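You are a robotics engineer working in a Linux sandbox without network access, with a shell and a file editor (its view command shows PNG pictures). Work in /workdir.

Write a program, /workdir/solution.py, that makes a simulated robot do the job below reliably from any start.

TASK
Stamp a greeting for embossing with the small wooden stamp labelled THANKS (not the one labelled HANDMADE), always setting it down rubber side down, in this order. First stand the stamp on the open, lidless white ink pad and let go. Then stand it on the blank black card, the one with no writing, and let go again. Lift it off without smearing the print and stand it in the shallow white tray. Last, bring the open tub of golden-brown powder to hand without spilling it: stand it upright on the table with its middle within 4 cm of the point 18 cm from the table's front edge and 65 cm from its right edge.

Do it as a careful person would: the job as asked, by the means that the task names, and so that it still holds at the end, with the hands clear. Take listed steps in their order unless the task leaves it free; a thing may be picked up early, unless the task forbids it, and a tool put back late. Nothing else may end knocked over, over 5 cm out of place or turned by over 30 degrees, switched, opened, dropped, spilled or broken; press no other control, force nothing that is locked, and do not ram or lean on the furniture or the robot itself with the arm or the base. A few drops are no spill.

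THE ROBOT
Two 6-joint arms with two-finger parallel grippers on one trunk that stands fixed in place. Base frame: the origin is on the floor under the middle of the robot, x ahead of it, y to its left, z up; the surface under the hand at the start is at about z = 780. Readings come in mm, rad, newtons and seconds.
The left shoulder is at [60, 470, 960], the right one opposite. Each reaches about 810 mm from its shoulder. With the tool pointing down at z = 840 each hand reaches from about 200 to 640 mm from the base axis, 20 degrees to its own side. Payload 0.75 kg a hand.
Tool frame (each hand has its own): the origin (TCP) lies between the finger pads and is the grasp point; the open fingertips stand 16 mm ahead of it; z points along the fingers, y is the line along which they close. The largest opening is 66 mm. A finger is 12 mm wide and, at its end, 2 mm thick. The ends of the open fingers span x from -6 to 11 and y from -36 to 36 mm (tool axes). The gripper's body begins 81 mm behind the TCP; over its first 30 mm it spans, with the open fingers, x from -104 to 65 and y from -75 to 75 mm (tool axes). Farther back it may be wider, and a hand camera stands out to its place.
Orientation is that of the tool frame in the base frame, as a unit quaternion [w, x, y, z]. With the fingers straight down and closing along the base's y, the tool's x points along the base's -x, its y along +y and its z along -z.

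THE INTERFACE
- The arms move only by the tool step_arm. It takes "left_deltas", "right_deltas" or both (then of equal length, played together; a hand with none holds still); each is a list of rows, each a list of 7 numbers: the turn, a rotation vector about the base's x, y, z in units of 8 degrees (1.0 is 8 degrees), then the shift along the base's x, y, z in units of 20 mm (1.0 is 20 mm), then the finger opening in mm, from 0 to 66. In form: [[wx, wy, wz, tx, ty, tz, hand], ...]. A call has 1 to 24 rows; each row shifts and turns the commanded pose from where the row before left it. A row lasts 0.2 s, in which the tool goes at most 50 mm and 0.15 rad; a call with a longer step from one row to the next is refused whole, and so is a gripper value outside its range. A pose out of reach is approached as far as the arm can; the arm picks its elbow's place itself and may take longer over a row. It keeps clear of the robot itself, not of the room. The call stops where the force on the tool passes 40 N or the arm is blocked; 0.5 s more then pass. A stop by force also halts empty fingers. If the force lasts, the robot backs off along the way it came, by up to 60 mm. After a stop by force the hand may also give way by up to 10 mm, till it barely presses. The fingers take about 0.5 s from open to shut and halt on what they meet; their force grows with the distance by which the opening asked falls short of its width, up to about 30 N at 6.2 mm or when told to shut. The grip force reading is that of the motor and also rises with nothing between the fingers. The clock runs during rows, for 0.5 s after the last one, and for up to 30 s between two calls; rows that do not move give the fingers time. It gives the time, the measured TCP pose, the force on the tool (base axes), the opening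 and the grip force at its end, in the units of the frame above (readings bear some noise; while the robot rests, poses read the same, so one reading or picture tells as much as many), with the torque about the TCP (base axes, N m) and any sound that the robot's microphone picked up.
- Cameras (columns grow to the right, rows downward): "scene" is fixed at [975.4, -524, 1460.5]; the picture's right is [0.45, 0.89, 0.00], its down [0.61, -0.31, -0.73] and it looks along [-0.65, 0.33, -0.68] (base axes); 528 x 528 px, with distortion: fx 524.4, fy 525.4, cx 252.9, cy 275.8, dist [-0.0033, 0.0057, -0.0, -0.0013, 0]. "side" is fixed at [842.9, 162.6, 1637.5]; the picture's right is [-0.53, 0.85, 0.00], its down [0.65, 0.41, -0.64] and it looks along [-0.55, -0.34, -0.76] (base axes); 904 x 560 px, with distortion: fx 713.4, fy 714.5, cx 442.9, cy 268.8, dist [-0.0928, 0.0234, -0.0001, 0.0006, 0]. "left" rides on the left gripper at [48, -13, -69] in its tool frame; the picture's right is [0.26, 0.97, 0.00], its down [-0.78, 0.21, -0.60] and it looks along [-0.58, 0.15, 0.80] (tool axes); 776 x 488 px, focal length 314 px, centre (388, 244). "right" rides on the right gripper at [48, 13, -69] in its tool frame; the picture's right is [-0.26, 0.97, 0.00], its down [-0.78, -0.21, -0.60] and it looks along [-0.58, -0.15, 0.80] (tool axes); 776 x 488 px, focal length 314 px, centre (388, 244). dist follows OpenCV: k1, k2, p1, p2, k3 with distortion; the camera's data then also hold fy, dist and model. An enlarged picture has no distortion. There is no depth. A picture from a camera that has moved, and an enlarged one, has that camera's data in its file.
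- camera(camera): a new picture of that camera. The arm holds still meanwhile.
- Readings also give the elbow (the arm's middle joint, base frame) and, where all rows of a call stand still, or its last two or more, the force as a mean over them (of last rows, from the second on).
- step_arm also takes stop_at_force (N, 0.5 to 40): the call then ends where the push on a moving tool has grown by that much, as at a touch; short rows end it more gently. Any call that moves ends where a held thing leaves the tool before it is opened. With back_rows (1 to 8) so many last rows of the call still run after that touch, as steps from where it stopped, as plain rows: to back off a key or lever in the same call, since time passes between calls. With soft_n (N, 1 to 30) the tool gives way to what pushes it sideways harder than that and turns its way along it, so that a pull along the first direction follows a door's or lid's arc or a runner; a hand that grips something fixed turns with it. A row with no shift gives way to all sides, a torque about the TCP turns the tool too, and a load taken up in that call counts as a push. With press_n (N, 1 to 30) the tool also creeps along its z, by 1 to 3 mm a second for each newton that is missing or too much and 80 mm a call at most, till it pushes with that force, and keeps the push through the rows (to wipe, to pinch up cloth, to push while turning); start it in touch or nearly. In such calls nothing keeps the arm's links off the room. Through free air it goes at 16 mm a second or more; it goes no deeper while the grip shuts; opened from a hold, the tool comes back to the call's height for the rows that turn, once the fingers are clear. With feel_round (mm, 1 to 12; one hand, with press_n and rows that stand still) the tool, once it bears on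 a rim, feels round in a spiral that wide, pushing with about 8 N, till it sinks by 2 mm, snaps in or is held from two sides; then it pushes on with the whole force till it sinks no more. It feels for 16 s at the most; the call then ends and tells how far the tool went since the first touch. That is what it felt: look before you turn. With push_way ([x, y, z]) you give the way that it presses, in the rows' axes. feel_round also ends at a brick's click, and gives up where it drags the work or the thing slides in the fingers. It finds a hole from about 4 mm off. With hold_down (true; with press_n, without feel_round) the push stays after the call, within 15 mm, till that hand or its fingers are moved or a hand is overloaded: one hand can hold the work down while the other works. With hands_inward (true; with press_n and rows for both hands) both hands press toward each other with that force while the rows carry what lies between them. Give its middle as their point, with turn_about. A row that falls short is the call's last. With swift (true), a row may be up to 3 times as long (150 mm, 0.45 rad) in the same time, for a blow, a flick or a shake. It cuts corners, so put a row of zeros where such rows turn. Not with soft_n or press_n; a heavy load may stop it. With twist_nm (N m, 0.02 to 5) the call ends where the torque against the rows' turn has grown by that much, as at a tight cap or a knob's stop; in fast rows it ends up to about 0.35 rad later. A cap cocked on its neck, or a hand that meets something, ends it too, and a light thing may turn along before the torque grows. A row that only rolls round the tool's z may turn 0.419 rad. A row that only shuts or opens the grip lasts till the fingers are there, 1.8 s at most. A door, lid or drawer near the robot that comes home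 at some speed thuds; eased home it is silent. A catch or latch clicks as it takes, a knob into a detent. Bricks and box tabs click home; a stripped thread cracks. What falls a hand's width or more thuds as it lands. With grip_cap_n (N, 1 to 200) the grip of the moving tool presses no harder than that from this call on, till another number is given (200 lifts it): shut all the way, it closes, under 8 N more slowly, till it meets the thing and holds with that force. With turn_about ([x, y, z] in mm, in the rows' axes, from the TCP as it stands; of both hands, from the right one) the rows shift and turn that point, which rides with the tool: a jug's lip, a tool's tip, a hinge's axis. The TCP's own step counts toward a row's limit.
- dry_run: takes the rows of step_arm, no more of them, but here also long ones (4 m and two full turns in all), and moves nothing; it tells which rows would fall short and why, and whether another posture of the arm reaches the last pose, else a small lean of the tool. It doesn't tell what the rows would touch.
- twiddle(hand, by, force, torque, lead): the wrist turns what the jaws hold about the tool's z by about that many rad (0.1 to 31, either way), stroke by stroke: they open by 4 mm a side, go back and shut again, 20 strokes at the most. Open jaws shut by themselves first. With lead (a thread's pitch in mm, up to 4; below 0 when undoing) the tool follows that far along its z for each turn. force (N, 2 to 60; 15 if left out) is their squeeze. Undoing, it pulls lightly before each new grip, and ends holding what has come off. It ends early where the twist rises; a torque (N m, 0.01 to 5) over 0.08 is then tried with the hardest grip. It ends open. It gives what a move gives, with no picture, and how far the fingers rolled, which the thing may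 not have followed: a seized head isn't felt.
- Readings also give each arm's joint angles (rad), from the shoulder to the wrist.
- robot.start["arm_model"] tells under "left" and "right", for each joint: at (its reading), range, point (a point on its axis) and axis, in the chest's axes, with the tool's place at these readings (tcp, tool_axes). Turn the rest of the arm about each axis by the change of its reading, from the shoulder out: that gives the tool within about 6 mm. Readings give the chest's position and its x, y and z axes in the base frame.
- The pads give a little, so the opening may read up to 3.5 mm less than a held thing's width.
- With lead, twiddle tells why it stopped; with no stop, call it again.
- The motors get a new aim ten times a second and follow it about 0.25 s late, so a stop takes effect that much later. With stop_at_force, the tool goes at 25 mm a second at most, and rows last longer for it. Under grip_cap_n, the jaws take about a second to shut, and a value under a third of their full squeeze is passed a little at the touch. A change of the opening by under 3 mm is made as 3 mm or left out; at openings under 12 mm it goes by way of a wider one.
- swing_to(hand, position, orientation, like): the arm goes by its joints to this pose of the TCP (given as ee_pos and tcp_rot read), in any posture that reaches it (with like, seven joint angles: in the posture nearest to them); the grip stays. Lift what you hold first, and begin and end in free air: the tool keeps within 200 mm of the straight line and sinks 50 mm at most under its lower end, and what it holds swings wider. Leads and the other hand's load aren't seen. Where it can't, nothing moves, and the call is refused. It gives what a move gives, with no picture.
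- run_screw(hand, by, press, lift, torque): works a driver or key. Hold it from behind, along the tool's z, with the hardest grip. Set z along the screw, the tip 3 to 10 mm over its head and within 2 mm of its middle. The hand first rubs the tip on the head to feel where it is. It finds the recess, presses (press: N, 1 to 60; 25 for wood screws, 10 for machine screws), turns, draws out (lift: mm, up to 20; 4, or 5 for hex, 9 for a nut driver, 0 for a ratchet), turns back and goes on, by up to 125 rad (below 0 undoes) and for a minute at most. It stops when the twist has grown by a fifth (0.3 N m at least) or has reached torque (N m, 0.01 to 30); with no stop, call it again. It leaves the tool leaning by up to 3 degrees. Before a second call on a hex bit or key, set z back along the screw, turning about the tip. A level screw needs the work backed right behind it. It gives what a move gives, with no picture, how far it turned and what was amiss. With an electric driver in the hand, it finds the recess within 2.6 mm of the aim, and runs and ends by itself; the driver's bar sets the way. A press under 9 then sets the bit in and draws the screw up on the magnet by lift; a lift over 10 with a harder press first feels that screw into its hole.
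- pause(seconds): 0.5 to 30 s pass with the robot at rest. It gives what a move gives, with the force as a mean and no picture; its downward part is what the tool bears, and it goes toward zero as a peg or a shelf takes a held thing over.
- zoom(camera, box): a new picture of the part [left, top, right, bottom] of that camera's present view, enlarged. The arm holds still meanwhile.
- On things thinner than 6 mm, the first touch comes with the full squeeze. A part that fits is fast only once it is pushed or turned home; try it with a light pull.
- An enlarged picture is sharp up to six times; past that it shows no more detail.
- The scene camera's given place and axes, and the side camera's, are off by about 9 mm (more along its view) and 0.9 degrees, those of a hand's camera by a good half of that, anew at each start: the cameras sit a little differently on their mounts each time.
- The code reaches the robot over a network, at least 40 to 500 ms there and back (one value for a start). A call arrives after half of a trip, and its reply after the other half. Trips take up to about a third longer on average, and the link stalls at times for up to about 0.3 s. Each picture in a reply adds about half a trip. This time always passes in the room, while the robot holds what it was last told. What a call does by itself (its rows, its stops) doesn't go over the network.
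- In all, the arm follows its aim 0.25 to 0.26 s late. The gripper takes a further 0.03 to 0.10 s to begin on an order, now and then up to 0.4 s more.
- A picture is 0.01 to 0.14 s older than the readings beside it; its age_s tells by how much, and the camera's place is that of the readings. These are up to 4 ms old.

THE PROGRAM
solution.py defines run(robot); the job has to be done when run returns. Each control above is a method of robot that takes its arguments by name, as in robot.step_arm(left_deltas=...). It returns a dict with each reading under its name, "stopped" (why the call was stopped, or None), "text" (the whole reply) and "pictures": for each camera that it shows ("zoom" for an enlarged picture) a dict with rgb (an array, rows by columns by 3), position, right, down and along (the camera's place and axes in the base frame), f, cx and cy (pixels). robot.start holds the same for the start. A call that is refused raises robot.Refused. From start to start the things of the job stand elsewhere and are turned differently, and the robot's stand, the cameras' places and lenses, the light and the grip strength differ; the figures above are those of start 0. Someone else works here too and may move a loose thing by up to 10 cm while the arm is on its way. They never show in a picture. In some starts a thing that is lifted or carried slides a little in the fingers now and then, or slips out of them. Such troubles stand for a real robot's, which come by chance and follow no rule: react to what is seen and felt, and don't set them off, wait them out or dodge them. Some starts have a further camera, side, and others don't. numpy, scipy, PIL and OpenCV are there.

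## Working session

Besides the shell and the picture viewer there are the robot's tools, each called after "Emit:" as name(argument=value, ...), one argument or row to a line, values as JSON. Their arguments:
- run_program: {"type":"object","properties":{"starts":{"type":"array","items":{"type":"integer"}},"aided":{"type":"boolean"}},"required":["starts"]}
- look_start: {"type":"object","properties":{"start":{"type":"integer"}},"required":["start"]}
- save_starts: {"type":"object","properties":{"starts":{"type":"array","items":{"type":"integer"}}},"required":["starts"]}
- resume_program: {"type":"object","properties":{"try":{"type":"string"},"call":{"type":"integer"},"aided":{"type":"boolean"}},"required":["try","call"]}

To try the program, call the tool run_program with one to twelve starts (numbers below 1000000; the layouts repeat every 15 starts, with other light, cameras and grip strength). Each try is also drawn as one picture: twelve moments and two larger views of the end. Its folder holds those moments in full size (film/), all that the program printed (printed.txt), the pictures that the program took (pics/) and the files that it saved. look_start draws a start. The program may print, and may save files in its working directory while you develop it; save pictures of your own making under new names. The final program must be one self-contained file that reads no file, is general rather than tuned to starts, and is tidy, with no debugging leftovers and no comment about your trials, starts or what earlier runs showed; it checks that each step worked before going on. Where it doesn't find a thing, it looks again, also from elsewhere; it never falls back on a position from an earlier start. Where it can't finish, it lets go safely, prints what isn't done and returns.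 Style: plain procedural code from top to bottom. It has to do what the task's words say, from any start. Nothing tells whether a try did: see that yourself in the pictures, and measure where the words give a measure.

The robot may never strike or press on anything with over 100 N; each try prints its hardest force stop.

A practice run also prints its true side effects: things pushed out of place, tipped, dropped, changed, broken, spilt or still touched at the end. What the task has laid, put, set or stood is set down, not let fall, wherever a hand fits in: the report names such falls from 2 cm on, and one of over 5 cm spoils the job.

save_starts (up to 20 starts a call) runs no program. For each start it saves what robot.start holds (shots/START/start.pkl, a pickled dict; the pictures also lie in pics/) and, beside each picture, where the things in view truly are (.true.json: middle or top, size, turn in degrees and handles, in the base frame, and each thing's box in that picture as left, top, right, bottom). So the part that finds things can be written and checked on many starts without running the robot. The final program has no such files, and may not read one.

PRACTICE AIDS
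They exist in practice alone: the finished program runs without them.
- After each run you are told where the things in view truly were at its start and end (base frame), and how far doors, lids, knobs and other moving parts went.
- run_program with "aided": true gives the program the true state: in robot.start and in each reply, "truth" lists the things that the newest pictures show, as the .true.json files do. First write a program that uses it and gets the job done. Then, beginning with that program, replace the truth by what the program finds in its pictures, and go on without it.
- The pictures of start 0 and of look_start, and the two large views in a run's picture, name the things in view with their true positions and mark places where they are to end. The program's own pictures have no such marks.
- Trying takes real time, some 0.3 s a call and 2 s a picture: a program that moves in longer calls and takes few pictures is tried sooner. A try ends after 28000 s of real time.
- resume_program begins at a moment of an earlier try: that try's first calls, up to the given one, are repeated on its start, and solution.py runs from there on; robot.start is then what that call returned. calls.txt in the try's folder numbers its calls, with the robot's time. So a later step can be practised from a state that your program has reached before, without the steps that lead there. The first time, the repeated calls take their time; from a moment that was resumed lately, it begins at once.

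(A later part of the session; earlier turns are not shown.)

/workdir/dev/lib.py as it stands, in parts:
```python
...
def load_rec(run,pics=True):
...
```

```bash
cd /workdir; sed -n 1,88p solution.py; sed -n 226,372p solution.py
```

```text
"""Ink the THANKS stamp, print the black card, lay the stamp in the tray, fetch the powder.

The hand cameras first survey the table. Those pictures also calibrate the arms:
the fingertips fix each camera on its hand, and the wood grain, matched from
picture to picture, gives the offsets of the joints. Every grasp and every
setting down is then aimed from close by and checked afterwards.

Lengths are in mm and angles in rad. A pose is a pair (position, rotation matrix).
"""
from types import SimpleNamespace

import cv2
import numpy as np
from scipy.ndimage import map_coordinates
from scipy.optimize import least_squares

DEG = np.pi / 180
UP = np.array([0.0, 0.0, 1.0])
TABLE_Z = 780.0
WORK_MIDDLE, WORK_SPAN = (500.0, -100.0), (340.0, 560.0)
GOAL_FROM_FRONT, GOAL_FROM_RIGHT, GOAL_RADIUS = 180.0, 650.0, 40.0

# The gripper: its full opening and that for the tub's wall, and the middle of the fingers' end edge in tool axes.
WIDE_OPEN, PINCH_OPENING = 66.0, 28.0
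TIP = np.array([3.7, 0.0, 14.9])
# Outline edges of a finger (end, back, front); y counts outward from half the opening.
FINGER_EDGES = np.array([[[7.12, -0.24, 14.9], [0.36, -0.24, 14.9]],
                         [[-1.83, -0.06, 12.9], [-9.78, 2.05, -10.1]],
                         [[9.03, 2.62, 12.9], [13.13, 11.11, -7.1]]])
FINGER_HULL = np.array([[10, -1.5, 16.5], [-3, -1.5, 16.5], [10, 3, 16.5], [-3, 3, 16.5],
                        [17, 1, -22], [-16, 1, -22], [17, 19, -22], [-16, 19, -22],
                        [29, 4, -60], [-30, 4, -60], [29, 38, -60], [-30, 38, -60]], float)
# Outer corners of the hand's camera and body.
HAND_CORNERS = np.array([[70, -35, -54], [70, 35, -54], [60, -35, -92], [60, 35, -92], [70, 0, -54],
                         [-104, -40, -81], [-104, 40, -81], [-104, 0, -81], [0, -75, -81], [0, 75, -81]], float)

# The arms: dead travel of each joint's friction, its least step, and how far the wrist may be sent.
SHOULDER, ELBOW = 1, 2
JOINT_PLAY = np.array([7.0, 26.0, 13.0, 8.0, 8.0, 6.0]) / 1000
JOINT_STEP = np.array([0.8, 1.0, 1.5, 2.5, 2.5, 3.0]) / 1000
MAX_REACH = 582.0
PARK = {"left": (330.0, 420.0, 1020.0), "right": (330.0, -480.0, 1020.0)}
# Viewpoints of the survey: x, y, z, heading and outward tilt (degrees).
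SURVEY = {"right": [(320, -480, 1030, -10, -27), (390, -640, 1030, -45, -10), (340, -800, 1000, -70, -15),
                    (400, -600, 910, -70, 0), (400, -430, 890, 30, 10), (540, -400, 1020, 10, 5),
                    (520, -230, 1000, 20, 10), (370, -160, 1010, 15, -20), (310, -230, 1010, 5, -27),
                    (400, -130, 1000, 70, 0), (380, -100, 900, 50, 20), (400, -230, 890, -20, 0)],
          "left": [(320, 330, 1030, 0, -27), (440, 250, 1020, -10, -10), (310, 90, 990, -20, -22),
                   (400, 100, 1000, -80, 0), (390, -30, 910, -55, 25), (340, 40, 900, -20, 5),
                   (420, 200, 900, -60, 0)]}
# Where to aim the camera about a thing's last place, one after the other.
SEARCH_SHIFTS = [(0, 0), (-80, 0), (80, 0), (0, -110), (0, 110),
                 (-90, -110), (-90, 110), (100, -110), (100, 110), (170, 0)]
# The planning cost of a place from which the stamp cannot be taken on.
DEAD_END = 25.0

# The things. Each has its own axes: x along its length, z up, the origin in the middle of its top.
STAMP_SIZE, STAMP_HEIGHT = (50.0, 28.0), 26.0
TUB_RIM, TUB_CORNER, TUB_HEIGHT = (100.0, 67.0), 12.0, 42.0
# For each thing: outline, height of its top and of the face to stand the stamp on, and the size of that face.
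THINGS = {"stamp": SimpleNamespace(size=STAMP_SIZE, top=STAMP_HEIGHT),
          "pad": SimpleNamespace(size=(98.0, 68.0), top=15.0, floor=15.0, room=(77.0, 47.0)),
          "card": SimpleNamespace(size=(82.0, 66.0), top=0.4, floor=0.4, room=(82.0, 66.0)),
          "tray": SimpleNamespace(size=(189.0, 140.0), top=21.0, floor=3.0, room=(135.0, 88.0)),
          "tub": SimpleNamespace(size=(110.0, 126.0), top=TUB_HEIGHT)}
OBSTACLES = ("pad", "tray", "tub")
# How they look from above: a height, and zones (colour, least share of it, outline, hole) that must all fit.
LOOKS = {"pad": (11.0, [("blank", 0.6, (70, 41), None), ("white", 0.5, (94, 64), (70, 41)),
                        ("cool", 0.1, (94, 64), (80, 50)), ("not white", 0.5, (122, 92), (102, 72))]),
         "card": (0.0, [("black", 0.5, (79, 63), None), ("not black", 0.5, (103, 87), (85, 69))]),
         "tray": (19.0, [("white", 0.5, (183, 134), None), ("white", 0.5, (183, 134), (160, 110)),
                         ("not white", 0.5, (215, 166), (193, 144))]),
         "tub": (30.0, [("powder", 0.4, (88, 55), None), ("not powder", 0.5, (124, 90), (98, 65)),
                        ("red", 0.05, (50, 122), (60, 90))])}
# The outlines of the letters T, H, A (with its hole), N, K and S on the label, as x, y in tenths of a mm.
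LETTERS = [[-116, 46, -158, 46, -158, 29, -146, 29, -146, -46, -127, -46, -127, 29, -116, 29],
           [-110, 46, -110, -46, -91, -46, -91, -5, -82, -5, -82, -46, -62, -46, -62, 46, -82, 46, -82, 13,
            -91, 13, -91, 46],
           [-47, 46, -56, -46, -38, -46, -37, -31, -26, -31, -24, -46, -6, -46, -15, 46],
           [-31, 30, -27, -16, -35, -16],
           [1, 46, 1, -46, 20, -46, 20, -3, 29, -46, 48, -46, 48, 46, 30, 46, 29, 6, 21, 46],
           [57, 46, 57, -46, 76, -46, 76, -4, 87, -46, 106, -46, 93, 3, 104, 46, 85, 46, 76, 12, 76, 46],
           [128, 48, 118, 45, 112, 40, 108, 33, 108, 21, 113, 7, 134, -14, 136, -27, 132, -30, 127, -28,
            126, -12, 108, -12, 108, -27, 115, -42, 124, -46, 136, -47, 145, -44, 150, -39, 154, -27,
            154, -13, 149, -1, 129, 19, 126, 27, 128, 31, 133, 31, 135, 20, 153, 20, 152, 35, 147, 43, 138, 47]]


# ---------------------------------------------------------------- geometry
def hand_pose(arm):
    return true_pose(arm, arm.q)


def strain(arm, pose):
    """How awkward a pose is for the arm; infinite where it should not be sent."""
    wrist = pose[0] - arm.links[2] * pose[1][:, 2] - arm.shoulder - arm.offsets[6:]
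    reach = np.linalg.norm(wrist)
    q = np.abs(joints_for(arm, pose))
    heading = abs(heading_of(pose[1]))
    if not 230 < reach < MAX_REACH or q[3] > 1.5 or not 0.3 < q[4] < 2.05 or q[5] > 2.7 or heading > 125 * DEG:
        return np.inf
    return 3 * ramp(reach, 545, MAX_REACH) ** 2 + 2 * ramp(q[4], 0.6, 0.3) + 2 * ramp(heading, 80 * DEG, 125 * DEG)


def send(arm, aims, **options):
    """Play the joint aims, one row each where a row is long enough. False if the arm stopped or fell short."""
    rows, last = [], forward(arm, arm.aim)
    for aim in aims:
        pose = forward(arm, aim)
        shift, spin = pose[0] - last[0], turn_vector(pose[1] @ last[1].T)
        parts = int(max(np.linalg.norm(shift) / 48, np.linalg.norm(spin) / 0.145)) + 1
        rows += [[*(spin / parts / (8 * DEG)).tolist(), *(shift / parts / 20).tolist(), float(arm.grip)]] * parts
        last = pose
    for first in range(0, len(rows), 24):
        reply = arm.robot.step_arm(**{arm.side + "_deltas": rows[first:first + 24]}, **options)
        arm.q = joints(arm, read_pose(reply, arm.side))
        arm.shoulder_reading = reply[arm.side + "_joint angles"][SHOULDER]
        arm.width = reply[arm.side + "_gripper_width"]
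        if reply["stopped"] or "out of reach" in reply["text"]:
            arm.aim = arm.q - arm.lag.mean(axis=0)
            return False
    arm.aim = aims[-1]
    return True


def follow(arm, path, learn=True):
    """Lead the joints along a path, each aimed ahead by the lag that its friction causes."""
    aims, aim, anchor, way = [], arm.aim, arm.q, np.zeros(6)
    for q in path:
        moving = np.abs(q - anchor) > JOINT_STEP
        way = np.where(moving, np.sign(q - anchor), way)
        anchor = np.where(moving, q, anchor)
        aim = np.where(way == 0, aim, q - np.where(way > 0, *arm.lag))
        aims.append(aim)
    if not send(arm, aims + [aim] * 2):
        return False
    if learn:
        arm.lag += 0.7 * np.clip(arm.q - path[-1], -0.015, 0.015) * (way != 0) * np.where([way > 0, way < 0], 1, 0.5)
        play = np.clip(arm.lag[1] - arm.lag[0], 0.5 * JOINT_PLAY, 1.6 * JOINT_PLAY)
        arm.lag = np.where(way < 0, [arm.lag[1] - play, arm.lag[1]], [arm.lag[0], arm.lag[0] + play])
    return True


def between(arm, start, end, share):
    """A pose on the way: the wrist goes straight as seen from above and the hand turns past 'ahead'."""
    swing = heading_of(end[1]) - heading_of(start[1])
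    rest = turn_vector(about_z(-swing) @ end[1] @ start[1].T)
    rotation = about_z(share * swing) @ turn(share * rest) @ start[1]
    bulge = arm.links[2] * (rotation[:, 2] - (1 - share) * start[1][:, 2] - share * end[1][:, 2])
    return (1 - share) * start[0] + share * end[0] + bulge * [1, 1, 0], rotation


def gap(start, end):
    """Distance and angle between two poses."""
    swing = heading_of(end[1]) - heading_of(start[1])
    rest = turn_vector(about_z(-swing) @ end[1] @ start[1].T)
    return np.linalg.norm(end[0] - start[0]), np.hypot(swing, np.linalg.norm(rest))


def glide(arm, pose, pace=30.0):
    """One move to a pose, at pace mm a row. False if the robot stopped."""
    start = hand_pose(arm)
    distance, angle = gap(start, pose)
    count = int(max(distance, angle * 270) / pace) + 1
    return follow(arm, [joints_for(arm, between(arm, start, pose, (k + 1) / count)) for k in range(count)])


def settle(arm, pose, within=2.0, pace=10.0, tries=5):
    """Go to a pose and correct until the hand is there. False if it stays clearly off."""
    for attempt in range(tries):
        distance, angle = gap(hand_pose(arm), pose)
        if distance < within and angle < within * DEG:
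            return True
        if (attempt > 2 and distance > within + 8) or not glide(arm, pose, pace):
            return False
    return gap(hand_pose(arm), pose)[0] < within + 2


def dip(arm, joint, drop):
    """The turn of one joint that lowers the hand by so much; the other joints then cannot lead it astray."""
    nudge = np.eye(6)[joint] / 1000
    return nudge * drop / (forward(arm, arm.q)[0][2] - forward(arm, arm.q + nudge)[0][2])


def swung(arm, pose, height):
    """A pose moved up along the arc on which the shoulder alone lifts the hand."""
    outward = (pose[0] - arm.shoulder) * [1, 1, 0]
    return pose[0] + height * (UP + outward * (arm.shoulder[2] - pose[0][2]) / (outward @ outward)), pose[1]


def nod(arm, z):
    """Send the hand to a height by the shoulder alone. False if the robot stopped."""
    drop = hand_pose(arm)[0][2] - z
    count = int(abs(drop) / 3) + 1
    return follow(arm, [arm.q + dip(arm, SHOULDER, drop * (k + 1) / count) for k in range(count)], learn=False)


def relax(arm):
    """Aim the joints where they are, so that the hand pushes on nothing."""
    send(arm, [arm.q - arm.lag.mean(axis=0)])


def poise(arm, z):
    """Take up the shoulder's dead travel till the hand begins to rise and is above a height: it then cannot sink."""
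    start = arm.shoulder_reading
    aim = arm.q - np.where(np.arange(6) == SHOULDER, arm.lag[1], arm.lag.mean(axis=0)) + dip(arm, SHOULDER, 5)
    for _ in range(24):
        aim = aim + dip(arm, SHOULDER, -2)
        if not send(arm, [aim]) or (arm.shoulder_reading < start - 0.003 and hand_pose(arm)[0][2] > z):
            break


def set_grip(arm, opening, **options):
    arm.grip = opening
    send(arm, [arm.aim], **options)


def travel(arm, pose):
    """Take the hand to a pose, well above all things while it goes sideways. False if it keeps being stopped."""
    over = TABLE_Z + 100
    for _ in range(3):
        here = hand_pose(arm)
        distance, angle = gap((here[0] * [1, 1, 0], here[1]), (pose[0] * [1, 1, 0], pose[1]))
        stops = [pose]
        if distance > 25 or angle > 15 * DEG:
            stops = ([raised(here, over - here[0][2])] * int(here[0][2] < over - 10)
                     + [raised(pose, over - pose[0][2])] * int(pose[0][2] < over - 10) + stops)
        if all(glide(arm, stop) for stop in stops):
            return True
    return False


def park(arm):
    pose = np.array(PARK[arm.side]), hand_rotation(0)
    if gap(hand_pose(arm), pose)[0] > 40:
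        travel(arm, pose)
```

```bash
cd /workdir; sed -n 1020,1361p solution.py
```

```text
def wall_grasp(end, shift, flip, tilt, lean):
    """The hand's pose in the tub's axes for a pinch on one of its short walls, the tips leaning inward."""
    rotation = about_y(end * lean) @ hand_rotation(flip * 90 * DEG, tilt)
    return np.array([end * (TUB_RIM[0] / 2 + 2), shift, -12.5]) - rotation @ TIP, rotation


def tub_outline(pose):
    """Points round the tub's body and clips at the height of its foot."""
    x, y = np.array([[55, 0], [52, 36], [55, 18], [28, 45], [28, 64], [0, 64]]).T
    return placed(pose, np.array([[a * u, b * v, -TUB_HEIGHT] for u, v in zip(x, y) for a in (-1, 1) for b in (-1, 1)]))


def plan_tub(room):
    """The easiest pinch and place for the tub (with the grasp as it is once the tub hangs level), or None."""
    tub, places, best = room.places["tub"], [], (np.inf, None)
    for dx, dy in [(0, 0)] + [(r * np.cos(a), r * np.sin(a)) for r in (10, 20) for a in np.arange(0, 360, 45) * DEG]:
        for angle in np.arange(-180, 180, 15) * DEG:
            place = room.goal + [dx, dy, TUB_HEIGHT], about_z(angle) @ tub[1]
            free = clearance(room, tub_outline(place), ["pad", "tray", "card"])
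            if free > -10:
                crowding = 4 * ramp(free, 18, 3) + max(3 - free, 0)
                places.append((np.hypot(dx, dy) / 8 + 0.5 * abs(angle) + crowding, place))
    places.sort(key=lambda option: option[0])
    ways = [(end, shift, flip, tilt * DEG, lean * DEG) for end in (-1, 1) for flip in (-1, 1) for shift in (0, -12, 12)
            for tilt in (0, 10, 20, 28, 35, 42) for lean in (5, 12, 18, 24)]
    for arm in room.arms:
        for way in ways:
            grasp, level = wall_grasp(*way), wall_grasp(*way[:4], 5 * DEG)
            cost = abs(way[1]) / 15 + (way[3] / (25 * DEG)) ** 2 + (way[4] / (14 * DEG)) ** 2
            cost += effort(room, arm, compose(tub, grasp), PINCH_OPENING, ["pad", "tray"], 25)
            for penalty, place in places:
                if cost + penalty >= best[0]:
                    break
                total = cost + penalty + effort(room, arm, compose(place, level), PINCH_OPENING, ["pad", "tray"], 25)
                if total < best[0]:
                    best = total, SimpleNamespace(arm=arm, grasp=grasp, level=level, place=place)
    return best[1]


# ---------------------------------------------------------------- handling

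def grips(arm):
    return arm.grip == 0 and arm.width > 1


def carry(arm, pose, pace):
    """Take the load to a pose in short stages. False if the robot stopped or the fingers lost it."""
    start = hand_pose(arm)
    distance, angle = gap(start, pose)
    stages = int(max(distance, angle * 150) / 90) + 1
    return all(glide(arm, between(arm, start, pose, (k + 1) / stages), pace) and grips(arm) for k in range(stages))


def lower(arm, expected_z):
    """Lower the load till the hand stays behind its aim; away from the expected height, till it clearly does."""
    z = hand_pose(arm)[0][2] - 4
    while grips(arm) and z > TABLE_Z - 5:
        z = min(z, hand_pose(arm)[0][2]) - 4
        nod(arm, z)
        reached = hand_pose(arm)[0][2]
        if reached - z > (4.5 if reached < expected_z + 7 else 11):
            break
    relax(arm)


def touch_down(arm, pose):
    """Lower the load onto a pose until it bears. False if it is lost or bears at quite another height."""
    if not settle(arm, swung(arm, pose, 9), 2.5, pace=8) and hand_pose(arm)[0][2] > pose[0][2] + 18:
        return False
    lower(arm, pose[0][2])
    return grips(arm) and abs(hand_pose(arm)[0][2] - pose[0][2]) < 12


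def let_go(arm, opening):
    """Open the fingers gently, and draw them back along their length."""
    arm.grip, arm.load = min(arm.width + 8, opening), None
    relax(arm)
    set_grip(arm, opening)
    glide(arm, backed(hand_pose(arm), 50), 10)


def holds_stamp(arm):
    return arm.load is not None and arm.grip == 0 and np.abs(np.subtract(STAMP_SIZE, arm.width)).min() < 5


def held_pose(arm):
    return compose(hand_pose(arm), arm.load)


def read_load(view):
    """Note how the stamp sits in the fingers, for it may slide. False if its label is not made out."""
    arm = view.arm
    stamp = read_stamp(view, held_pose(arm))
    if stamp is not None:
        arm.load = view.load = compose(inverse(hand_pose(arm)), stamp)
    return stamp is not None


def lift_gently(arm):
    """Lift the stamp clear in a light grip and only then grip it firmly, which on the card would smear the print."""
    clear = hand_pose(arm)[0][2] + 6
    set_grip(arm, 0, grip_cap_n=2)
    for _ in range(6):
        if hand_pose(arm)[0][2] < clear:
            send(arm, [arm.aim + dip(arm, SHOULDER, -height) for height in (3, 6, 9, 9)])
    set_grip(arm, 0, grip_cap_n=200)


def pick_stamp(room, move):
    """Centre the fingers on the stamp by its label, so that they do not shift it, and lift it. True if it is held."""
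    arm = move.arm
    use(room.arms, arm)
    if not travel(arm, backed(compose(room.places["stamp"], move.grasp), 60)):
        return False
    set_grip(arm, move.opening)
    for step in range(24):
        if not lies_on_side(room.places["stamp"]):
            stamp = read_stamp(snap(arm), room.places["stamp"])
            if stamp is None:
                return False
            room.places["stamp"] = levelled(stamp)
        here, grasp = hand_pose(arm), compose(room.places["stamp"], move.grasp)
        wanted = swung(arm, grasp, -4.5)
        (along, across, ahead), rotation = compose(inverse(here), wanted)
        twist = wrap(heading_of(wanted[1]) - heading_of(here[1]))
        slack, moved = 1 + max(step - 9, 0) / 4, True
        if ahead > 34 or (ahead > 12 and max(abs(across), abs(along)) > 4 * slack):
            moved = glide(arm, backed(wanted, 24), 10)
        elif max(abs(along), abs(ahead)) > 2.5 * slack or np.linalg.norm(turn_vector(rotation)) > 2 * DEG * slack:
            moved = glide(arm, backed(wanted, 3 * (ahead > 12)), 8)
        elif abs(across) > 0.6 * slack or abs(twist) > 0.8 * DEG * slack:
            moved = glide(arm, (here[0] + across * here[1][:, 1], about_z(twist) @ here[1]))
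        else:
            poise(arm, grasp[0][2] - 1.5)
            _, across, ahead = compose(inverse(hand_pose(arm)), grasp)[0]
            if abs(across) < 1.5 * slack and ahead < 2.5 * slack:
                arm.load = compose(inverse(hand_pose(arm)), room.places["stamp"])
                lift_gently(arm)
                return holds_stamp(arm)
        if not moved:
            break
    return False


def carry_stamp(room, arm, stamp):
    """Bring the held stamp to a pose, low but over whatever lies between. False if that failed."""
    start = held_pose(arm)
    way = np.linspace(start[0], stamp[0], 40) * [1, 1, 0]
    tops = [room.places[name][0][2] + 10 * (name == "tub") for name in OBSTACLES if clearance(room, way, [name]) < 45]
    over = max(stamp[0][2], max([TABLE_Z + 5] + tops) + STAMP_HEIGHT + 16)
    for stop in (raised(start, over - start[0][2]), raised(stamp, over - stamp[0][2]), stamp):
        pose = compose(stop, inverse(arm.load))
        for _ in range(2):
            if gap(hand_pose(arm), pose)[0] > 6 and not carry(arm, pose, 18):
                return False
    return holds_stamp(arm)


def ease_down(arm, spot):
    """Lower the stamp by the elbow, which jerks least, till it all but touches: pressed on, it would shift the card."""
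    q = joints_for(arm, compose(raised(spot, 3), inverse(arm.load)))
    settle(arm, true_pose(arm, q + dip(arm, ELBOW, -7)), pace=8)
    relax(arm)
    for _ in range(30):
        if not holds_stamp(arm) or not read_load(snap(arm)):
            break
        rest = lowest_point(held_pose(arm)) - lowest_point(spot)
        if rest < 3.6:
            return np.linalg.norm((held_pose(arm)[0] - spot[0])[:2]) < 12
        send(arm, [arm.aim + dip(arm, ELBOW, max(0.5 * (rest - 4), 0.7))])
    return False


def deliver_stamp(room, arm, opening, target, spots):
    """Carry the held stamp over a thing, see that this is still there, and lower the stamp onto it."""
    for _ in range(4):
        read_load(snap(arm))
        spot = best_spot(room, arm, inverse(arm.load), opening, spots, heading_of(hand_pose(arm)[1]))[1]
        if spot is None or not carry_stamp(room, arm, raised(spot, 28)):
            return False
        view = snap(arm)
        read_load(view)
        if target != "table":
            _, fit, shown = best_place(target, [view], room.places[target][0], 4)
            if fit < 0.8 or shown < 0.12:
                if not seek(room, target, [arm]):
                    return False
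                spots = spots_on(room, target)
                continue
        return ease_down(arm, spot) if target == "card" else touch_down(arm, compose(spot, inverse(arm.load)))
    return False


def move_stamp(room, move):
    """Pick the stamp up, stand it on the move's target or else on the table, and let go. True if on the target."""
    arm = move.arm
    delivered = pick_stamp(room, move) and deliver_stamp(room, arm, move.opening, move.target, move.spots)
    if not delivered and grips(arm):
        aside = spots_aside(room, hand_pose(arm)[0])
        if not (holds_stamp(arm) and deliver_stamp(room, arm, move.opening, "table", aside)):
            lower(arm, TABLE_Z + STAMP_HEIGHT)
    if arm.load is not None:
        room.places["stamp"] = held_pose(arm)
    let_go(arm, move.opening)
    return delivered


def stand_stamp_on(room, name):
    """Stand the stamp on a thing and let go. True once it is seen standing there."""
    for _ in range(10):
        move = plan_stamp(room, name)
        if move is None and all(seek(room, thing, room.arms) for thing in THINGS):
            move = plan_stamp(room, name)
        if move is None:
            return False
        delivered = move_stamp(room, move)
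        stamp = read_stamp(snap(move.arm), room.places["stamp"])
        if stamp is not None and lean_of(stamp[1]) < 20 * DEG:
            room.places["stamp"] = levelled(stamp)
        elif not seek(room, "stamp", room.arms):
            return False
        if not seek(room, name, room.arms):
            return False
        # A stamp that slipped onto the pad or into the tray is set down anew; on the card it has made its print.
        if stands_on(room, name) and (delivered or name == "card"):
            return True
    return False


def pinch_tub(room, move, look_twice):
    """Close the fingers on the tub's wall, aimed by its rim. True if they hold it."""
    arm = move.arm
    use(room.arms, arm)
    if not travel(arm, backed(compose(room.places["tub"], move.grasp), 60)):
        return False
    set_grip(arm, PINCH_OPENING)
    tub = fit_rim(snap(arm), room.places["tub"])
    if tub is None or gap(tub, room.places["tub"])[0] > 12:
        return False
    room.places["tub"] = tub
    if not settle(arm, backed(compose(tub, move.grasp), 24), 3):
        return False
    closer = fit_rim(snap(arm), tub, tub[0][2] + np.arange(-1, 2))
    if closer is not None and gap(closer, tub)[0] < 5:
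        room.places["tub"] = closer
    elif look_twice:
        return False
    if not settle(arm, compose(room.places["tub"], move.grasp)):
        return False
    for opening in (13, 7, 0):
        set_grip(arm, opening)
    return grips(arm) and arm.width < 13


def deliver_tub(room, move):
    """Lift the pinched tub a little, carry it level to its place and lower it till it bears."""
    arm, tub, place = move.arm, room.places["tub"], move.place
    way = np.concatenate([tub_outline((spot, tub[1])) for spot in np.linspace(tub[0], place[0], 12)])
    tops = [room.places[name][0][2] + TUB_HEIGHT for name in ("pad", "tray") if clearance(room, way, [name]) < 15]
    over = max([tub[0][2]] + tops) + 16
    lifted = compose(raised(tub, over - tub[0][2]), move.grasp)
    settle(arm, lifted, 4)
    if not grips(arm) or hand_pose(arm)[0][2] < lifted[0][2] - 12:
        return False
    if not carry(arm, compose(raised(place, over - place[0][2]), move.level), 10):
        return False
    return touch_down(arm, compose(place, move.level))


def tub_at_goal(room):
    x, y, z = room.places["tub"][0] - room.goal
    return np.hypot(x, y) < GOAL_RADIUS - 12 and abs(z - TUB_HEIGHT) < 5


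def fetch_tub(room):
    """Stand the tub at the goal, clear of the pad as that now lies. True once it is seen standing there."""
    seek(room, "pad", room.arms)
    for attempt in range(10):
        if not seek(room, "tub", room.arms):
            return False
        if tub_at_goal(room):
            return True
        move = plan_tub(room)
        if move is None:
            return False
        if pinch_tub(room, move, look_twice=attempt % 2 == 0):
            delivered = deliver_tub(room, move)
            if not delivered:
                lower(move.arm, compose(move.place, move.level)[0][2])
            room.places["tub"] = compose(hand_pose(move.arm), inverse(move.level))
        let_go(move.arm, PINCH_OPENING)
    return False


# ---------------------------------------------------------------- the job

def take_stock(arms):
    """Survey the table: the room with the places of the five things and of the goal, or None."""
    for round_number in range(3):
        views = survey(arms, round_number)
        if not calibrate(arms, views):
            continue
        places = {name: find(name, views, np.array(WORK_MIDDLE), WORK_SPAN) for name in THINGS}
        goal = find_goal(views)
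        if goal is not None and all(places.values()):
            return SimpleNamespace(arms=arms, places=places, goal=goal, bare_places=find_bare_places(views, goal))
    return None


def do_job(arms, steps):
    """Take the steps in their order, striking each off the list once it is seen to be done."""
    room = take_stock(arms)
    if room is None:
        return
    for name in ("pad", "card", "tray"):
        if not stand_stamp_on(room, name):
            return
        steps.pop(0)
    if not fetch_tub(room):
        return
    steps[:] = ["keep the stamp standing in the tray"]
    if seek(room, "stamp", arms) and seek(room, "tray", arms):
        if stands_on(room, "tray") or stand_stamp_on(room, "tray"):
            steps.pop(0)


def run(robot):
    arms = [new_arm(robot, "right"), new_arm(robot, "left")]
    steps = ["stand the stamp on the ink pad", "stand it on the black card", "stand it in the tray", "fetch the tub"]
    try:
        do_job(arms, steps)
    except Exception as error:
        print("The job was broken off:", repr(error))
    for arm in arms:
        if grips(arm):
            lower(arm, TABLE_Z + STAMP_HEIGHT)
            let_go(arm, min(arm.width + 20, WIDE_OPEN))
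        park(arm)
    print("Not done: %s." % "; ".join(steps) if steps else "All steps are done.")
```

```bash
cd /workdir; cat > dev/probe115.py <<'EOF'
def run(robot):
    print(robot.start["text"])
    for side in ("left", "right"):
        r = robot.camera(camera=side)
        for t in r.get("truth", []):
            if "tub" in str(t.get("name", t)):
                print(side, t)
    print(r["text"][:1500])
EOF
cp dev/probe115.py solution.py
```

```text
(no output)
```

Emit:
resume_program(
  try="028_start115",
  call=191,
  aided=true,
)

```text
start 115: the program ran to its end; ended at 285 s after 2 calls; force stops 0; side effects: champagne powder tub was let fall 2 cm into its place; picture: runs/029_start115/film.png
truly, at the start (base frame, mm): thanks wood stamp middle [282.0, -68.0, 793.0], turned -169.0 degrees; clear ink pad middle [405.0, -165.0, 787.0], turned 100.0 degrees; blank black card middle [350.0, -20.0, 780.0], its own corners [[315.0, 19.0, 780.0], [319.0, -63.0, 780.0], [385.0, -59.0, 780.0], [381.0, 23.0, 780.0]], 100% lying open; powder catch tray middle [344.0, 191.0, 791.0], turned -98.0 degrees; champagne powder tub middle [697.0, -225.0, 807.0], turned -141.0 degrees; table front strip top [325.0, -150.0, 780.0], turned -90.0 degrees; right clip middle [656.0, -258.0, 816.0], turned to 96.0 degrees (shut 0.0, open 95.0); thank you stamp middle [550.0, 119.0, 788.0], turned -90.0 degrees; dandelion seed stamp middle [568.0, 56.0, 788.0], turned -90.0 degrees; love stamp middle [568.0, 127.0, 788.0], turned -90.0 degrees; big dandelion stamp middle [579.0, 69.0, 788.0], turned -90.0 degrees; second dandelion stamp middle [580.0, 88.0, 788.0], turned -90.0 degrees; powder spoon middle [500.0, -535.0, 787.0], turned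 82.0 degrees; clear stamp sheet middle [608.0, 117.0, 786.0], turned -66.0 degrees; puffball stamp middle [633.0, 82.0, 788.0], turned -90.0 degrees; left clip middle [737.0, -193.0, 822.0], turned to 62.0 degrees (shut 0.0, open 95.0)
truly, at the end (base frame, mm): thanks wood stamp middle [345.0, 193.0, 797.0], turned 112.0 degrees; clear ink pad middle [405.0, -166.0, 787.0], turned 100.0 degrees; blank black card middle [350.0, -20.0, 780.0], its own corners [[315.0, 20.0, 780.0], [319.0, -62.0, 780.0], [385.0, -59.0, 780.0], [381.0, 23.0, 780.0]], 100% lying open; powder catch tray middle [344.0, 191.0, 791.0], turned -97.0 degrees; champagne powder tub middle [365.0, -287.0, 801.0], turned 173.0 degrees; table front strip top [325.0, -150.0, 780.0], turned -90.0 degrees; right clip middle [313.0, -281.0, 810.0], turned to 96.1 degrees (shut 0.0, open 95.0); left clip middle [416.0, -293.0, 816.0], turned to 62.1 degrees (shut 0.0, open 95.0); kraft gift tag middle [510.0, 465.0, 780.0], its own corners [[485.0, 491.0, 780.0], [490.0, 421.0, 780.0], [536.0, 425.0, 780.0], [531.0, 494.0, 780.0]], 100% lying open; powder spoon middle [500.0, -535.0, 787.0], turned 82.0 degrees; blank cream card middle [515.0, 350.0, 780.0], its own corners [[485.0, 397.0, 780.0], [479.0, 307.0, 780.0], [545.0, 303.0, 780.0], [551.0, 392.0, 780.0]], 100% lying open; white gift tag middle [510.0, 575.0, 780.0], its own corners [[490.0, 605.0, 780.0], [484.0, 535.0, 780.0], [529.0, 531.0, 780.0], [535.0, 601.0, 780.0]], 100% lying open; coral ink lid middle [620.0, 350.0, 793.0], turned -94.0 degrees; coral ink pad middle [620.0, 350.0, 787.0], turned -94.0 degrees; handmade wood stamp middle [610.0, 550.0, 793.0], turned -98.0 degrees; big dandelion stamp middle [579.0, 69.0, 788.0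], turned -90.0 degrees
truly, parts that move: right clip turns from 0 (shut) to 95 (open) degrees: 96 at the start, 96 to 96.1 on the way, 96.1 at the end; left clip turns from 0 (shut) to 95 (open) degrees: 62 at the start, 62 to 62.1 on the way, 62.1 at the end; heat tool switch slides from 0 (shut) to 8 (open) mm: 0 at the start, 0 to 0 on the way, 0 at the end
time: 284.7
left_ee_pos: [328.9, 423.7, 1028.0]
left_tcp_rot: [0.009, 0.001, 1.0, 0.009]
left_wrist_force: [-3.2, 0.7, -2.9]
left_mean force: [3.49, -0.76, -0.58]
left_ft_torque: [-0.09, -0.2, -0.05]
left_gripper_width: 66.1
left_finger_force: 0.1
left_joint angles: [0.187, -0.286, 0.0, 1.981, -0.023, 1.435, 0.187]
left_elbow: [33.2, 474.9, 1264.9]
right_ee_pos: [362.1, -244.3, 860.5]
right_tcp_rot: [0.308, 0.029, 0.949, -0.063]
right_wrist_force: [0.3, -1.5, 0.3]
right_mean force: [8.64, 9.11, -7.51]
right_ft_torque: [0.23, 0.1, 0.12]
right_gripper_width: 0.0
right_finger_force: 15.0
right_joint angles: [0.935, 0.185, 0.0, 2.224, -0.986, 0.719, 1.761]
right_elbow: [127.1, -378.0, 1243.9]
right joints allow a turn about the tool's z of: [1.222, -4.712]
chest position: [-0.1, 0.1, 959.9]
chest axes: [[1.0, 0.0, 0.0], [0.0, 1.0, 0.0], [0.0, 0.0, 1.0]]
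stopped in row 11 (right hand): the held thing left the tool; the commanded pose is now the measured one
left {'name': 'champagne powder tub', 'centre': [365.0, -287.0, 801.0], 'size': [77.0, 110.0, 42.0], 'yaw': 173.0, 'tilt': 0, 'foot_top_z': [780.0, 822.0]}
right {'name': 'champagne powder tub', 'centre': [365.0, -287.0, 801.0], 'size': [77.0, 110.0, 42.0], 'yaw': 173.0, 'tilt': 0, 'foot_top_z': [780.0, 822.0]}
taken
```

Emit:
resume_program(
  try="028_start115",
  call=190,
  aided=true,
)

```text
start 115: the program ran to its end; ended at 282 s after 2 calls; force stops 0; side effects: powder tub is still touched; picture: runs/030_start115/film.png
truly, at the start (base frame, mm): thanks wood stamp middle [282.0, -68.0, 793.0], turned -169.0 degrees; clear ink pad middle [405.0, -165.0, 787.0], turned 100.0 degrees; blank black card middle [350.0, -20.0, 780.0], its own corners [[315.0, 19.0, 780.0], [319.0, -63.0, 780.0], [385.0, -59.0, 780.0], [381.0, 23.0, 780.0]], 100% lying open; powder catch tray middle [344.0, 191.0, 791.0], turned -98.0 degrees; champagne powder tub middle [697.0, -225.0, 807.0], turned -141.0 degrees; table front strip top [325.0, -150.0, 780.0], turned -90.0 degrees; right clip middle [656.0, -258.0, 816.0], turned to 96.0 degrees (shut 0.0, open 95.0); thank you stamp middle [550.0, 119.0, 788.0], turned -90.0 degrees; dandelion seed stamp middle [568.0, 56.0, 788.0], turned -90.0 degrees; love stamp middle [568.0, 127.0, 788.0], turned -90.0 degrees; big dandelion stamp middle [579.0, 69.0, 788.0], turned -90.0 degrees; second dandelion stamp middle [580.0, 88.0, 788.0], turned -90.0 degrees; powder spoon middle [500.0, -535.0, 787.0], turned 82.0 degrees; clear stamp sheet middle [608.0, 117.0, 786.0], turned -66.0 degrees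; puffball stamp middle [633.0, 82.0, 788.0], turned -90.0 degrees; left clip middle [737.0, -193.0, 822.0], turned to 62.0 degrees (shut 0.0, open 95.0)
truly, at the end (base frame, mm): thanks wood stamp middle [345.0, 193.0, 797.0], turned 112.0 degrees; clear ink pad middle [405.0, -166.0, 787.0], turned 100.0 degrees; blank black card middle [350.0, -20.0, 780.0], its own corners [[315.0, 20.0, 780.0], [319.0, -62.0, 780.0], [385.0, -59.0, 780.0], [381.0, 23.0, 780.0]], 100% lying open; powder catch tray middle [344.0, 191.0, 791.0], turned -97.0 degrees; champagne powder tub middle [454.0, -279.0, 833.0], turned -175.0 degrees; table front strip top [325.0, -150.0, 780.0], turned -90.0 degrees; right clip middle [402.0, -284.0, 840.0], turned to 96.0 degrees (shut 0.0, open 95.0); left clip middle [504.0, -275.0, 851.0], turned to 62.0 degrees (shut 0.0, open 95.0); powder spoon middle [500.0, -535.0, 787.0], turned 82.0 degrees; kraft gift tag middle [510.0, 465.0, 780.0], its own corners [[485.0, 491.0, 780.0], [490.0, 421.0, 780.0], [536.0, 425.0, 780.0], [531.0, 494.0, 780.0]], 100% lying open; blank cream card middle [515.0, 350.0, 780.0], its own corners [[485.0, 397.0, 780.0], [479.0, 307.0, 780.0], [545.0, 303.0, 780.0], [551.0, 392.0, 780.0]], 100% lying open; big dandelion stamp middle [579.0, 69.0, 788.0], turned -90.0 degrees; white gift tag middle [510.0, 575.0, 780.0], its own corners [[490.0, 605.0, 780.0], [484.0, 535.0, 780.0], [529.0, 531.0, 780.0], [535.0, 601.0, 780.0]], 100% lying open; black birthday card middle [781.0, -130.0, 786.0], its own corners [[731.0, -112.0, 786.0], [774.0, -182.0, 786.0], [830.0, -148.0, 786.0], [787.0, -78.0, 786.0]], 100% lying open; flower mug sticker middle [692.0, 18.0, 788.0], turned -90.0 degrees; coral ink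 lid middle [620.0, 350.0, 793.0], turned -94.0 degrees
truly, parts that move: right clip turns from 0 (shut) to 95 (open) degrees: 96 at the start, 96 to 96 on the way, 96 at the end; left clip turns from 0 (shut) to 95 (open) degrees: 62 at the start, 62 to 62 on the way, 62 at the end; heat tool switch slides from 0 (shut) to 8 (open) mm: 0 at the start, 0 to 0 on the way, 0 at the end
time: 281.4
left_ee_pos: [328.9, 423.6, 1027.9]
left_tcp_rot: [0.008, 0.001, 1.0, 0.009]
left_wrist_force: [3.5, -0.7, -1.0]
left_mean force: [3.72, -0.82, -0.61]
left_ft_torque: [-0.02, -0.06, -0.04]
left_gripper_width: 66.1
left_finger_force: 0.1
left_joint angles: [0.187, -0.284, 0.0, 1.981, -0.023, 1.435, 0.187]
left_elbow: [33.2, 474.9, 1264.9]
right_ee_pos: [446.1, -228.5, 861.6]
right_tcp_rot: [0.313, -0.064, 0.947, -0.033]
right_wrist_force: [11.3, 8.6, -7.7]
right_mean force: [11.78, 8.76, -8.14]
right_ft_torque: [0.34, 0.04, 0.16]
right_gripper_width: 8.4
right_finger_force: 5.4
right_joint angles: [0.744, 0.302, 0.0, 2.03, -0.965, 0.538, 1.393]
right_elbow: [167.1, -371.0, 1228.9]
right joints allow a turn about the tool's z of: [1.571, -4.363]
chest position: [-0.1, 0.1, 959.9]
chest axes: [[1.0, 0.0, 0.0], [0.0, 1.0, 0.0], [0.0, 0.0, 1.0]]
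left {'name': 'champagne powder tub', 'centre': [454.0, -279.0, 833.0], 'size': [77.0, 110.0, 42.0], 'yaw': -175.0, 'tilt': 3, 'foot_top_z': [808.0, 858.0]}
right {'name': 'champagne powder tub', 'centre': [454.0, -279.0, 833.0], 'size': [77.0, 110.0, 42.0], 'yaw': -175.0, 'tilt': 3, 'foot_top_z': [809.0, 858.0]}
taken
```

```bash
cd /workdir; cp final_v1.py solution.py; cmp solution.py final_v1.py && echo restored; ls runs | tail -3
```

```text
restored
028_start119
029_start115
030_start115
```

```bash
cd /workdir; cat dev/tr.py; ls runs | head -80 | tr '\n' ' '; ls runs/026_start0; cat dev/build.sh; ls dev
```

```text
# tr.py run from to : per call hand pose and true stamp / card
import sys; from lib import *
S=load_src()
st,log=load_rec('/workdir/runs/'+sys.argv[1],pics=False)
names=sys.argv[4:] or ['thanks wood stamp','blank black card']
for i in range(int(sys.argv[2]),min(int(sys.argv[3]),len(log)+1)):
    n,k,r=log[i-1]
    T={t['name']:t for t in r.get('truth') or []}
    tr=' '.join('%s%s y%s t%s'%(nm.split()[-1],[int(x) for x in T[nm]['centre']],T[nm].get('yaw',''),T[nm].get('tilt','')) for nm in names if nm in T)
    if n=='step_arm':
        side='left' if 'left_deltas' in k else 'right'; rows=np.array(k[side+'_deltas'])
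        p=S.read_pose(r,side)
        print(i,'%.0f'%r['time'],side[0],len(rows),'cmd',(rows[:,3:6].sum(0)*20).round(),'g',rows[-1,6].round(1),'pos',p[0],'w',r[side+'_gripper_width'],'Fz',r[side+'_wrist_force'][2],tr)
    else: print(i,n,tr)
002_start0 003_start1 003_start2 003_start3 003_start8 004_start0 005_start4 006_start1 006_start10 006_start14 006_start20 006_start21 006_start22 006_start9 007_start1 008_start0 008_start4 009_start0 009_start4 010_start0 010_start4 011_start0 011_start4 012_start1 012_start11 012_start2 012_start3 012_start5 012_start6 012_start7 012_start9 013_start0 013_start10 013_start11 013_start12 013_start13 013_start4 013_start8 013_start9 014_start14 014_start16 014_start18 014_start24 015_start16 015_start4 015_start8 016_start16 016_start4 017_start16 017_start8 018_start8 019_start8 020_start16 020_start8 021_start16 021_start8 022_start27 022_start8 023_start1 023_start12 023_start8 024_start30 024_start31 024_start32 024_start33 024_start34 024_start35 024_start36 024_start37 025_start12 025_start3 025_start5 025_start9 026_start0 026_start12 026_start13 026_start7 027_start105 027_start106 027_start107 cal.pkl
calls.txt
dbg.txt
film
film.png
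pics
printed.txt
rec.pkl
solution.py
#!/bin/bash
# dev build: sources with debug lines + wrapper
cd /workdir; cat src/*.py "$@" dev/wrap.py > solution.py; python3 -m pyflakes solution.py 2>/dev/null; python3 -c "import ast;ast.parse(open('/workdir/solution.py').read())"; wc -l solution.py
ba0.py
ba1.py
base.py
build.sh
cal.py
cardlog.py
chk.py
col.py
cov.py
det.py
det2.py
e1.py
e2.py
e3.py
ease.py
ev.py
fallen.py
final.py
fing.py
fitm.py
hull.py
lag.py
lib.py
lift.py
lift2.py
lift3.py
meas.py
meas2.py
mont.py
mos.py
mos2.py
padv.py
plan.py
pow.py
pp.py
probe115.py
q1.py
r1.py
r2.py
rep.py
show.py
showlog.py
t1.py
t2.py
t3.py
tr.py
tubv.py
var.py
var2.py
wrap.py
x_card.py
x_moved.py
x_topple.py
```

```bash
cd /workdir/dev; cat > gripf.py <<'EOF'
# grip force and opening in every call in which the tub is pinched
import sys; from lib import *
for run in sys.argv[1:]:
    st,log=load_rec('/workdir/runs/'+run,pics=False)
    out=[]
    for i,(n,k,r) in enumerate(log,1):
        if n!='step_arm': continue
        side='left' if 'left_deltas' in k else 'right'
        if k[side+'_deltas'][-1][6]==0 and r[side+'_gripper_width']<15:
            out.append('%d:%.1f/%.0fN%s'%(i,r[side+'_gripper_width'],r[side+'_finger_force'],'!' if r['stopped'] else ''))
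    print(run,' '.join(out))
EOF
python3 gripf.py 024_start3{0,1,2,3,4,5,6,7} 013_start0 013_start10 013_start11 013_start12 013_start13 012_start1 012_start2 012_start3 012_start5
```

```text
024_start30 190:8.6/7N 192:8.6/7N 193:8.6/8N 195:8.8/7N 196:8.8/8N 197:8.8/7N 199:8.8/8N 200:8.8/7N 201:8.8/7N 202:8.8/7N 203:8.1/28N 204:8.4/28N
024_start31 194:8.1/22N 196:0.0/26N! 199:0.0/26N 214:8.1/24N 216:8.1/24N 218:8.1/25N 219:8.1/24N 220:8.1/25N 222:8.1/24N 223:8.1/24N 224:8.1/24N 225:8.1/24N 226:8.1/24N 227:8.1/24N
024_start32 208:8.2/20N 210:8.2/21N 211:8.2/21N 213:2.8/4N 214:2.8/4N 215:2.8/4N 217:2.5/3N 218:1.9/31N 219:1.9/31N 220:1.9/31N 221:1.9/31N 222:1.9/31N
024_start33 186:8.7/6N 188:8.7/6N 189:8.7/6N 191:8.7/6N 192:8.7/6N 193:8.7/6N 195:8.7/6N 196:8.7/6N 197:8.7/6N 198:8.7/6N 199:8.7/6N
024_start34 190:8.1/21N 192:8.1/21N 193:8.1/21N 194:8.1/21N 195:8.1/21N 197:8.1/21N 198:8.1/20N 199:8.1/21N 201:8.1/21N 202:8.1/21N 203:8.1/21N 204:8.1/21N 205:8.1/21N 206:8.1/22N
024_start35 150:0.0/18N! 217:8.6/6N 219:8.6/6N 220:8.6/6N 221:8.6/6N 223:8.7/6N 224:8.7/6N 225:8.8/6N 227:8.8/6N 228:8.8/6N 229:8.6/6N 230:8.6/6N 231:8.8/6N 232:8.7/6N
024_start36 181:8.1/17N 183:8.2/17N 184:8.2/18N 185:8.2/18N 187:0.0/20N! 189:0.0/20N 208:8.1/26N 210:8.1/26N 212:8.1/26N 213:8.1/26N 214:8.1/26N 216:8.1/26N 217:8.1/26N 218:8.1/26N 219:8.1/26N 220:8.1/26N
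024_start37 197:8.3/19N 199:8.3/19N 200:0.0/23N! 203:0.0/23N 218:8.3/21N 220:8.3/20N 221:8.3/20N 223:8.3/20N 224:8.3/21N 225:8.3/21N 227:8.3/21N 228:8.3/20N 229:8.3/21N 230:8.3/21N 231:8.3/21N 232:8.3/21N
013_start0 172:8.0/20N 174:8.0/20N 175:8.0/19N 177:8.0/20N 178:8.0/20N 179:8.0/20N 181:8.0/21N 182:8.0/20N 183:8.0/20N 184:8.0/21N 185:8.0/20N 186:8.3/21N
013_start10 174:8.0/21N 176:8.0/21N 177:8.0/22N 178:8.0/21N 180:8.0/22N 181:8.0/21N 182:8.0/22N 183:8.0/22N 185:8.0/22N 186:8.0/21N 187:8.0/21N 188:8.0/21N 189:8.0/21N 190:8.0/22N
013_start11 180:8.3/12N 182:8.3/12N 183:8.3/12N 184:8.3/12N 185:8.3/12N 187:8.3/12N 188:8.3/12N 189:0.0/26N! 191:0.0/26N 206:8.6/8N 208:8.6/9N 210:0.0/19N! 212:0.0/18N 228:1.8/33N 230:1.8/33N 232:1.8/33N 234:1.8/33N 235:1.8/33N 236:1.8/33N 237:1.8/33N! 238:1.8/33N
013_start12 176:8.2/16N 178:8.2/16N 179:8.2/16N 181:0.0/19N! 183:0.0/19N 198:8.6/7N 200:8.7/7N 202:8.7/6N 203:8.7/6N 205:8.7/6N 206:8.6/7N 207:8.6/6N 208:8.6/6N 209:8.6/7N
013_start13 179:8.3/22N 181:8.3/22N 182:8.3/22N 184:8.3/22N 185:8.3/22N 186:8.3/22N 188:8.3/22N 189:8.3/22N 190:8.3/22N 191:8.3/22N 192:8.3/23N 193:8.3/22N
012_start1 93:0.0/16N! 161:0.0/16N! 213:8.4/5N 215:8.5/5N 217:8.5/5N 218:8.5/5N 220:8.5/5N 221:8.5/5N 222:8.0/20N 223:8.0/21N 224:8.0/21N
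012_start2 166:7.8/21N 168:7.8/21N 170:7.8/21N 171:7.8/20N 172:7.8/21N 174:7.8/21N 175:7.8/20N 176:7.8/20N
012_start3 170:7.8/22N 172:7.8/22N 174:7.8/22N 175:7.8/22N 176:7.8/22N 178:7.8/22N 179:7.8/22N 180:7.8/22N
012_start5 170:8.1/16N 172:8.1/17N 174:8.1/16N 175:8.1/16N 176:8.1/16N 178:8.1/16N 179:8.1/16N 180:8.1/16N 181:8.3/16N
```

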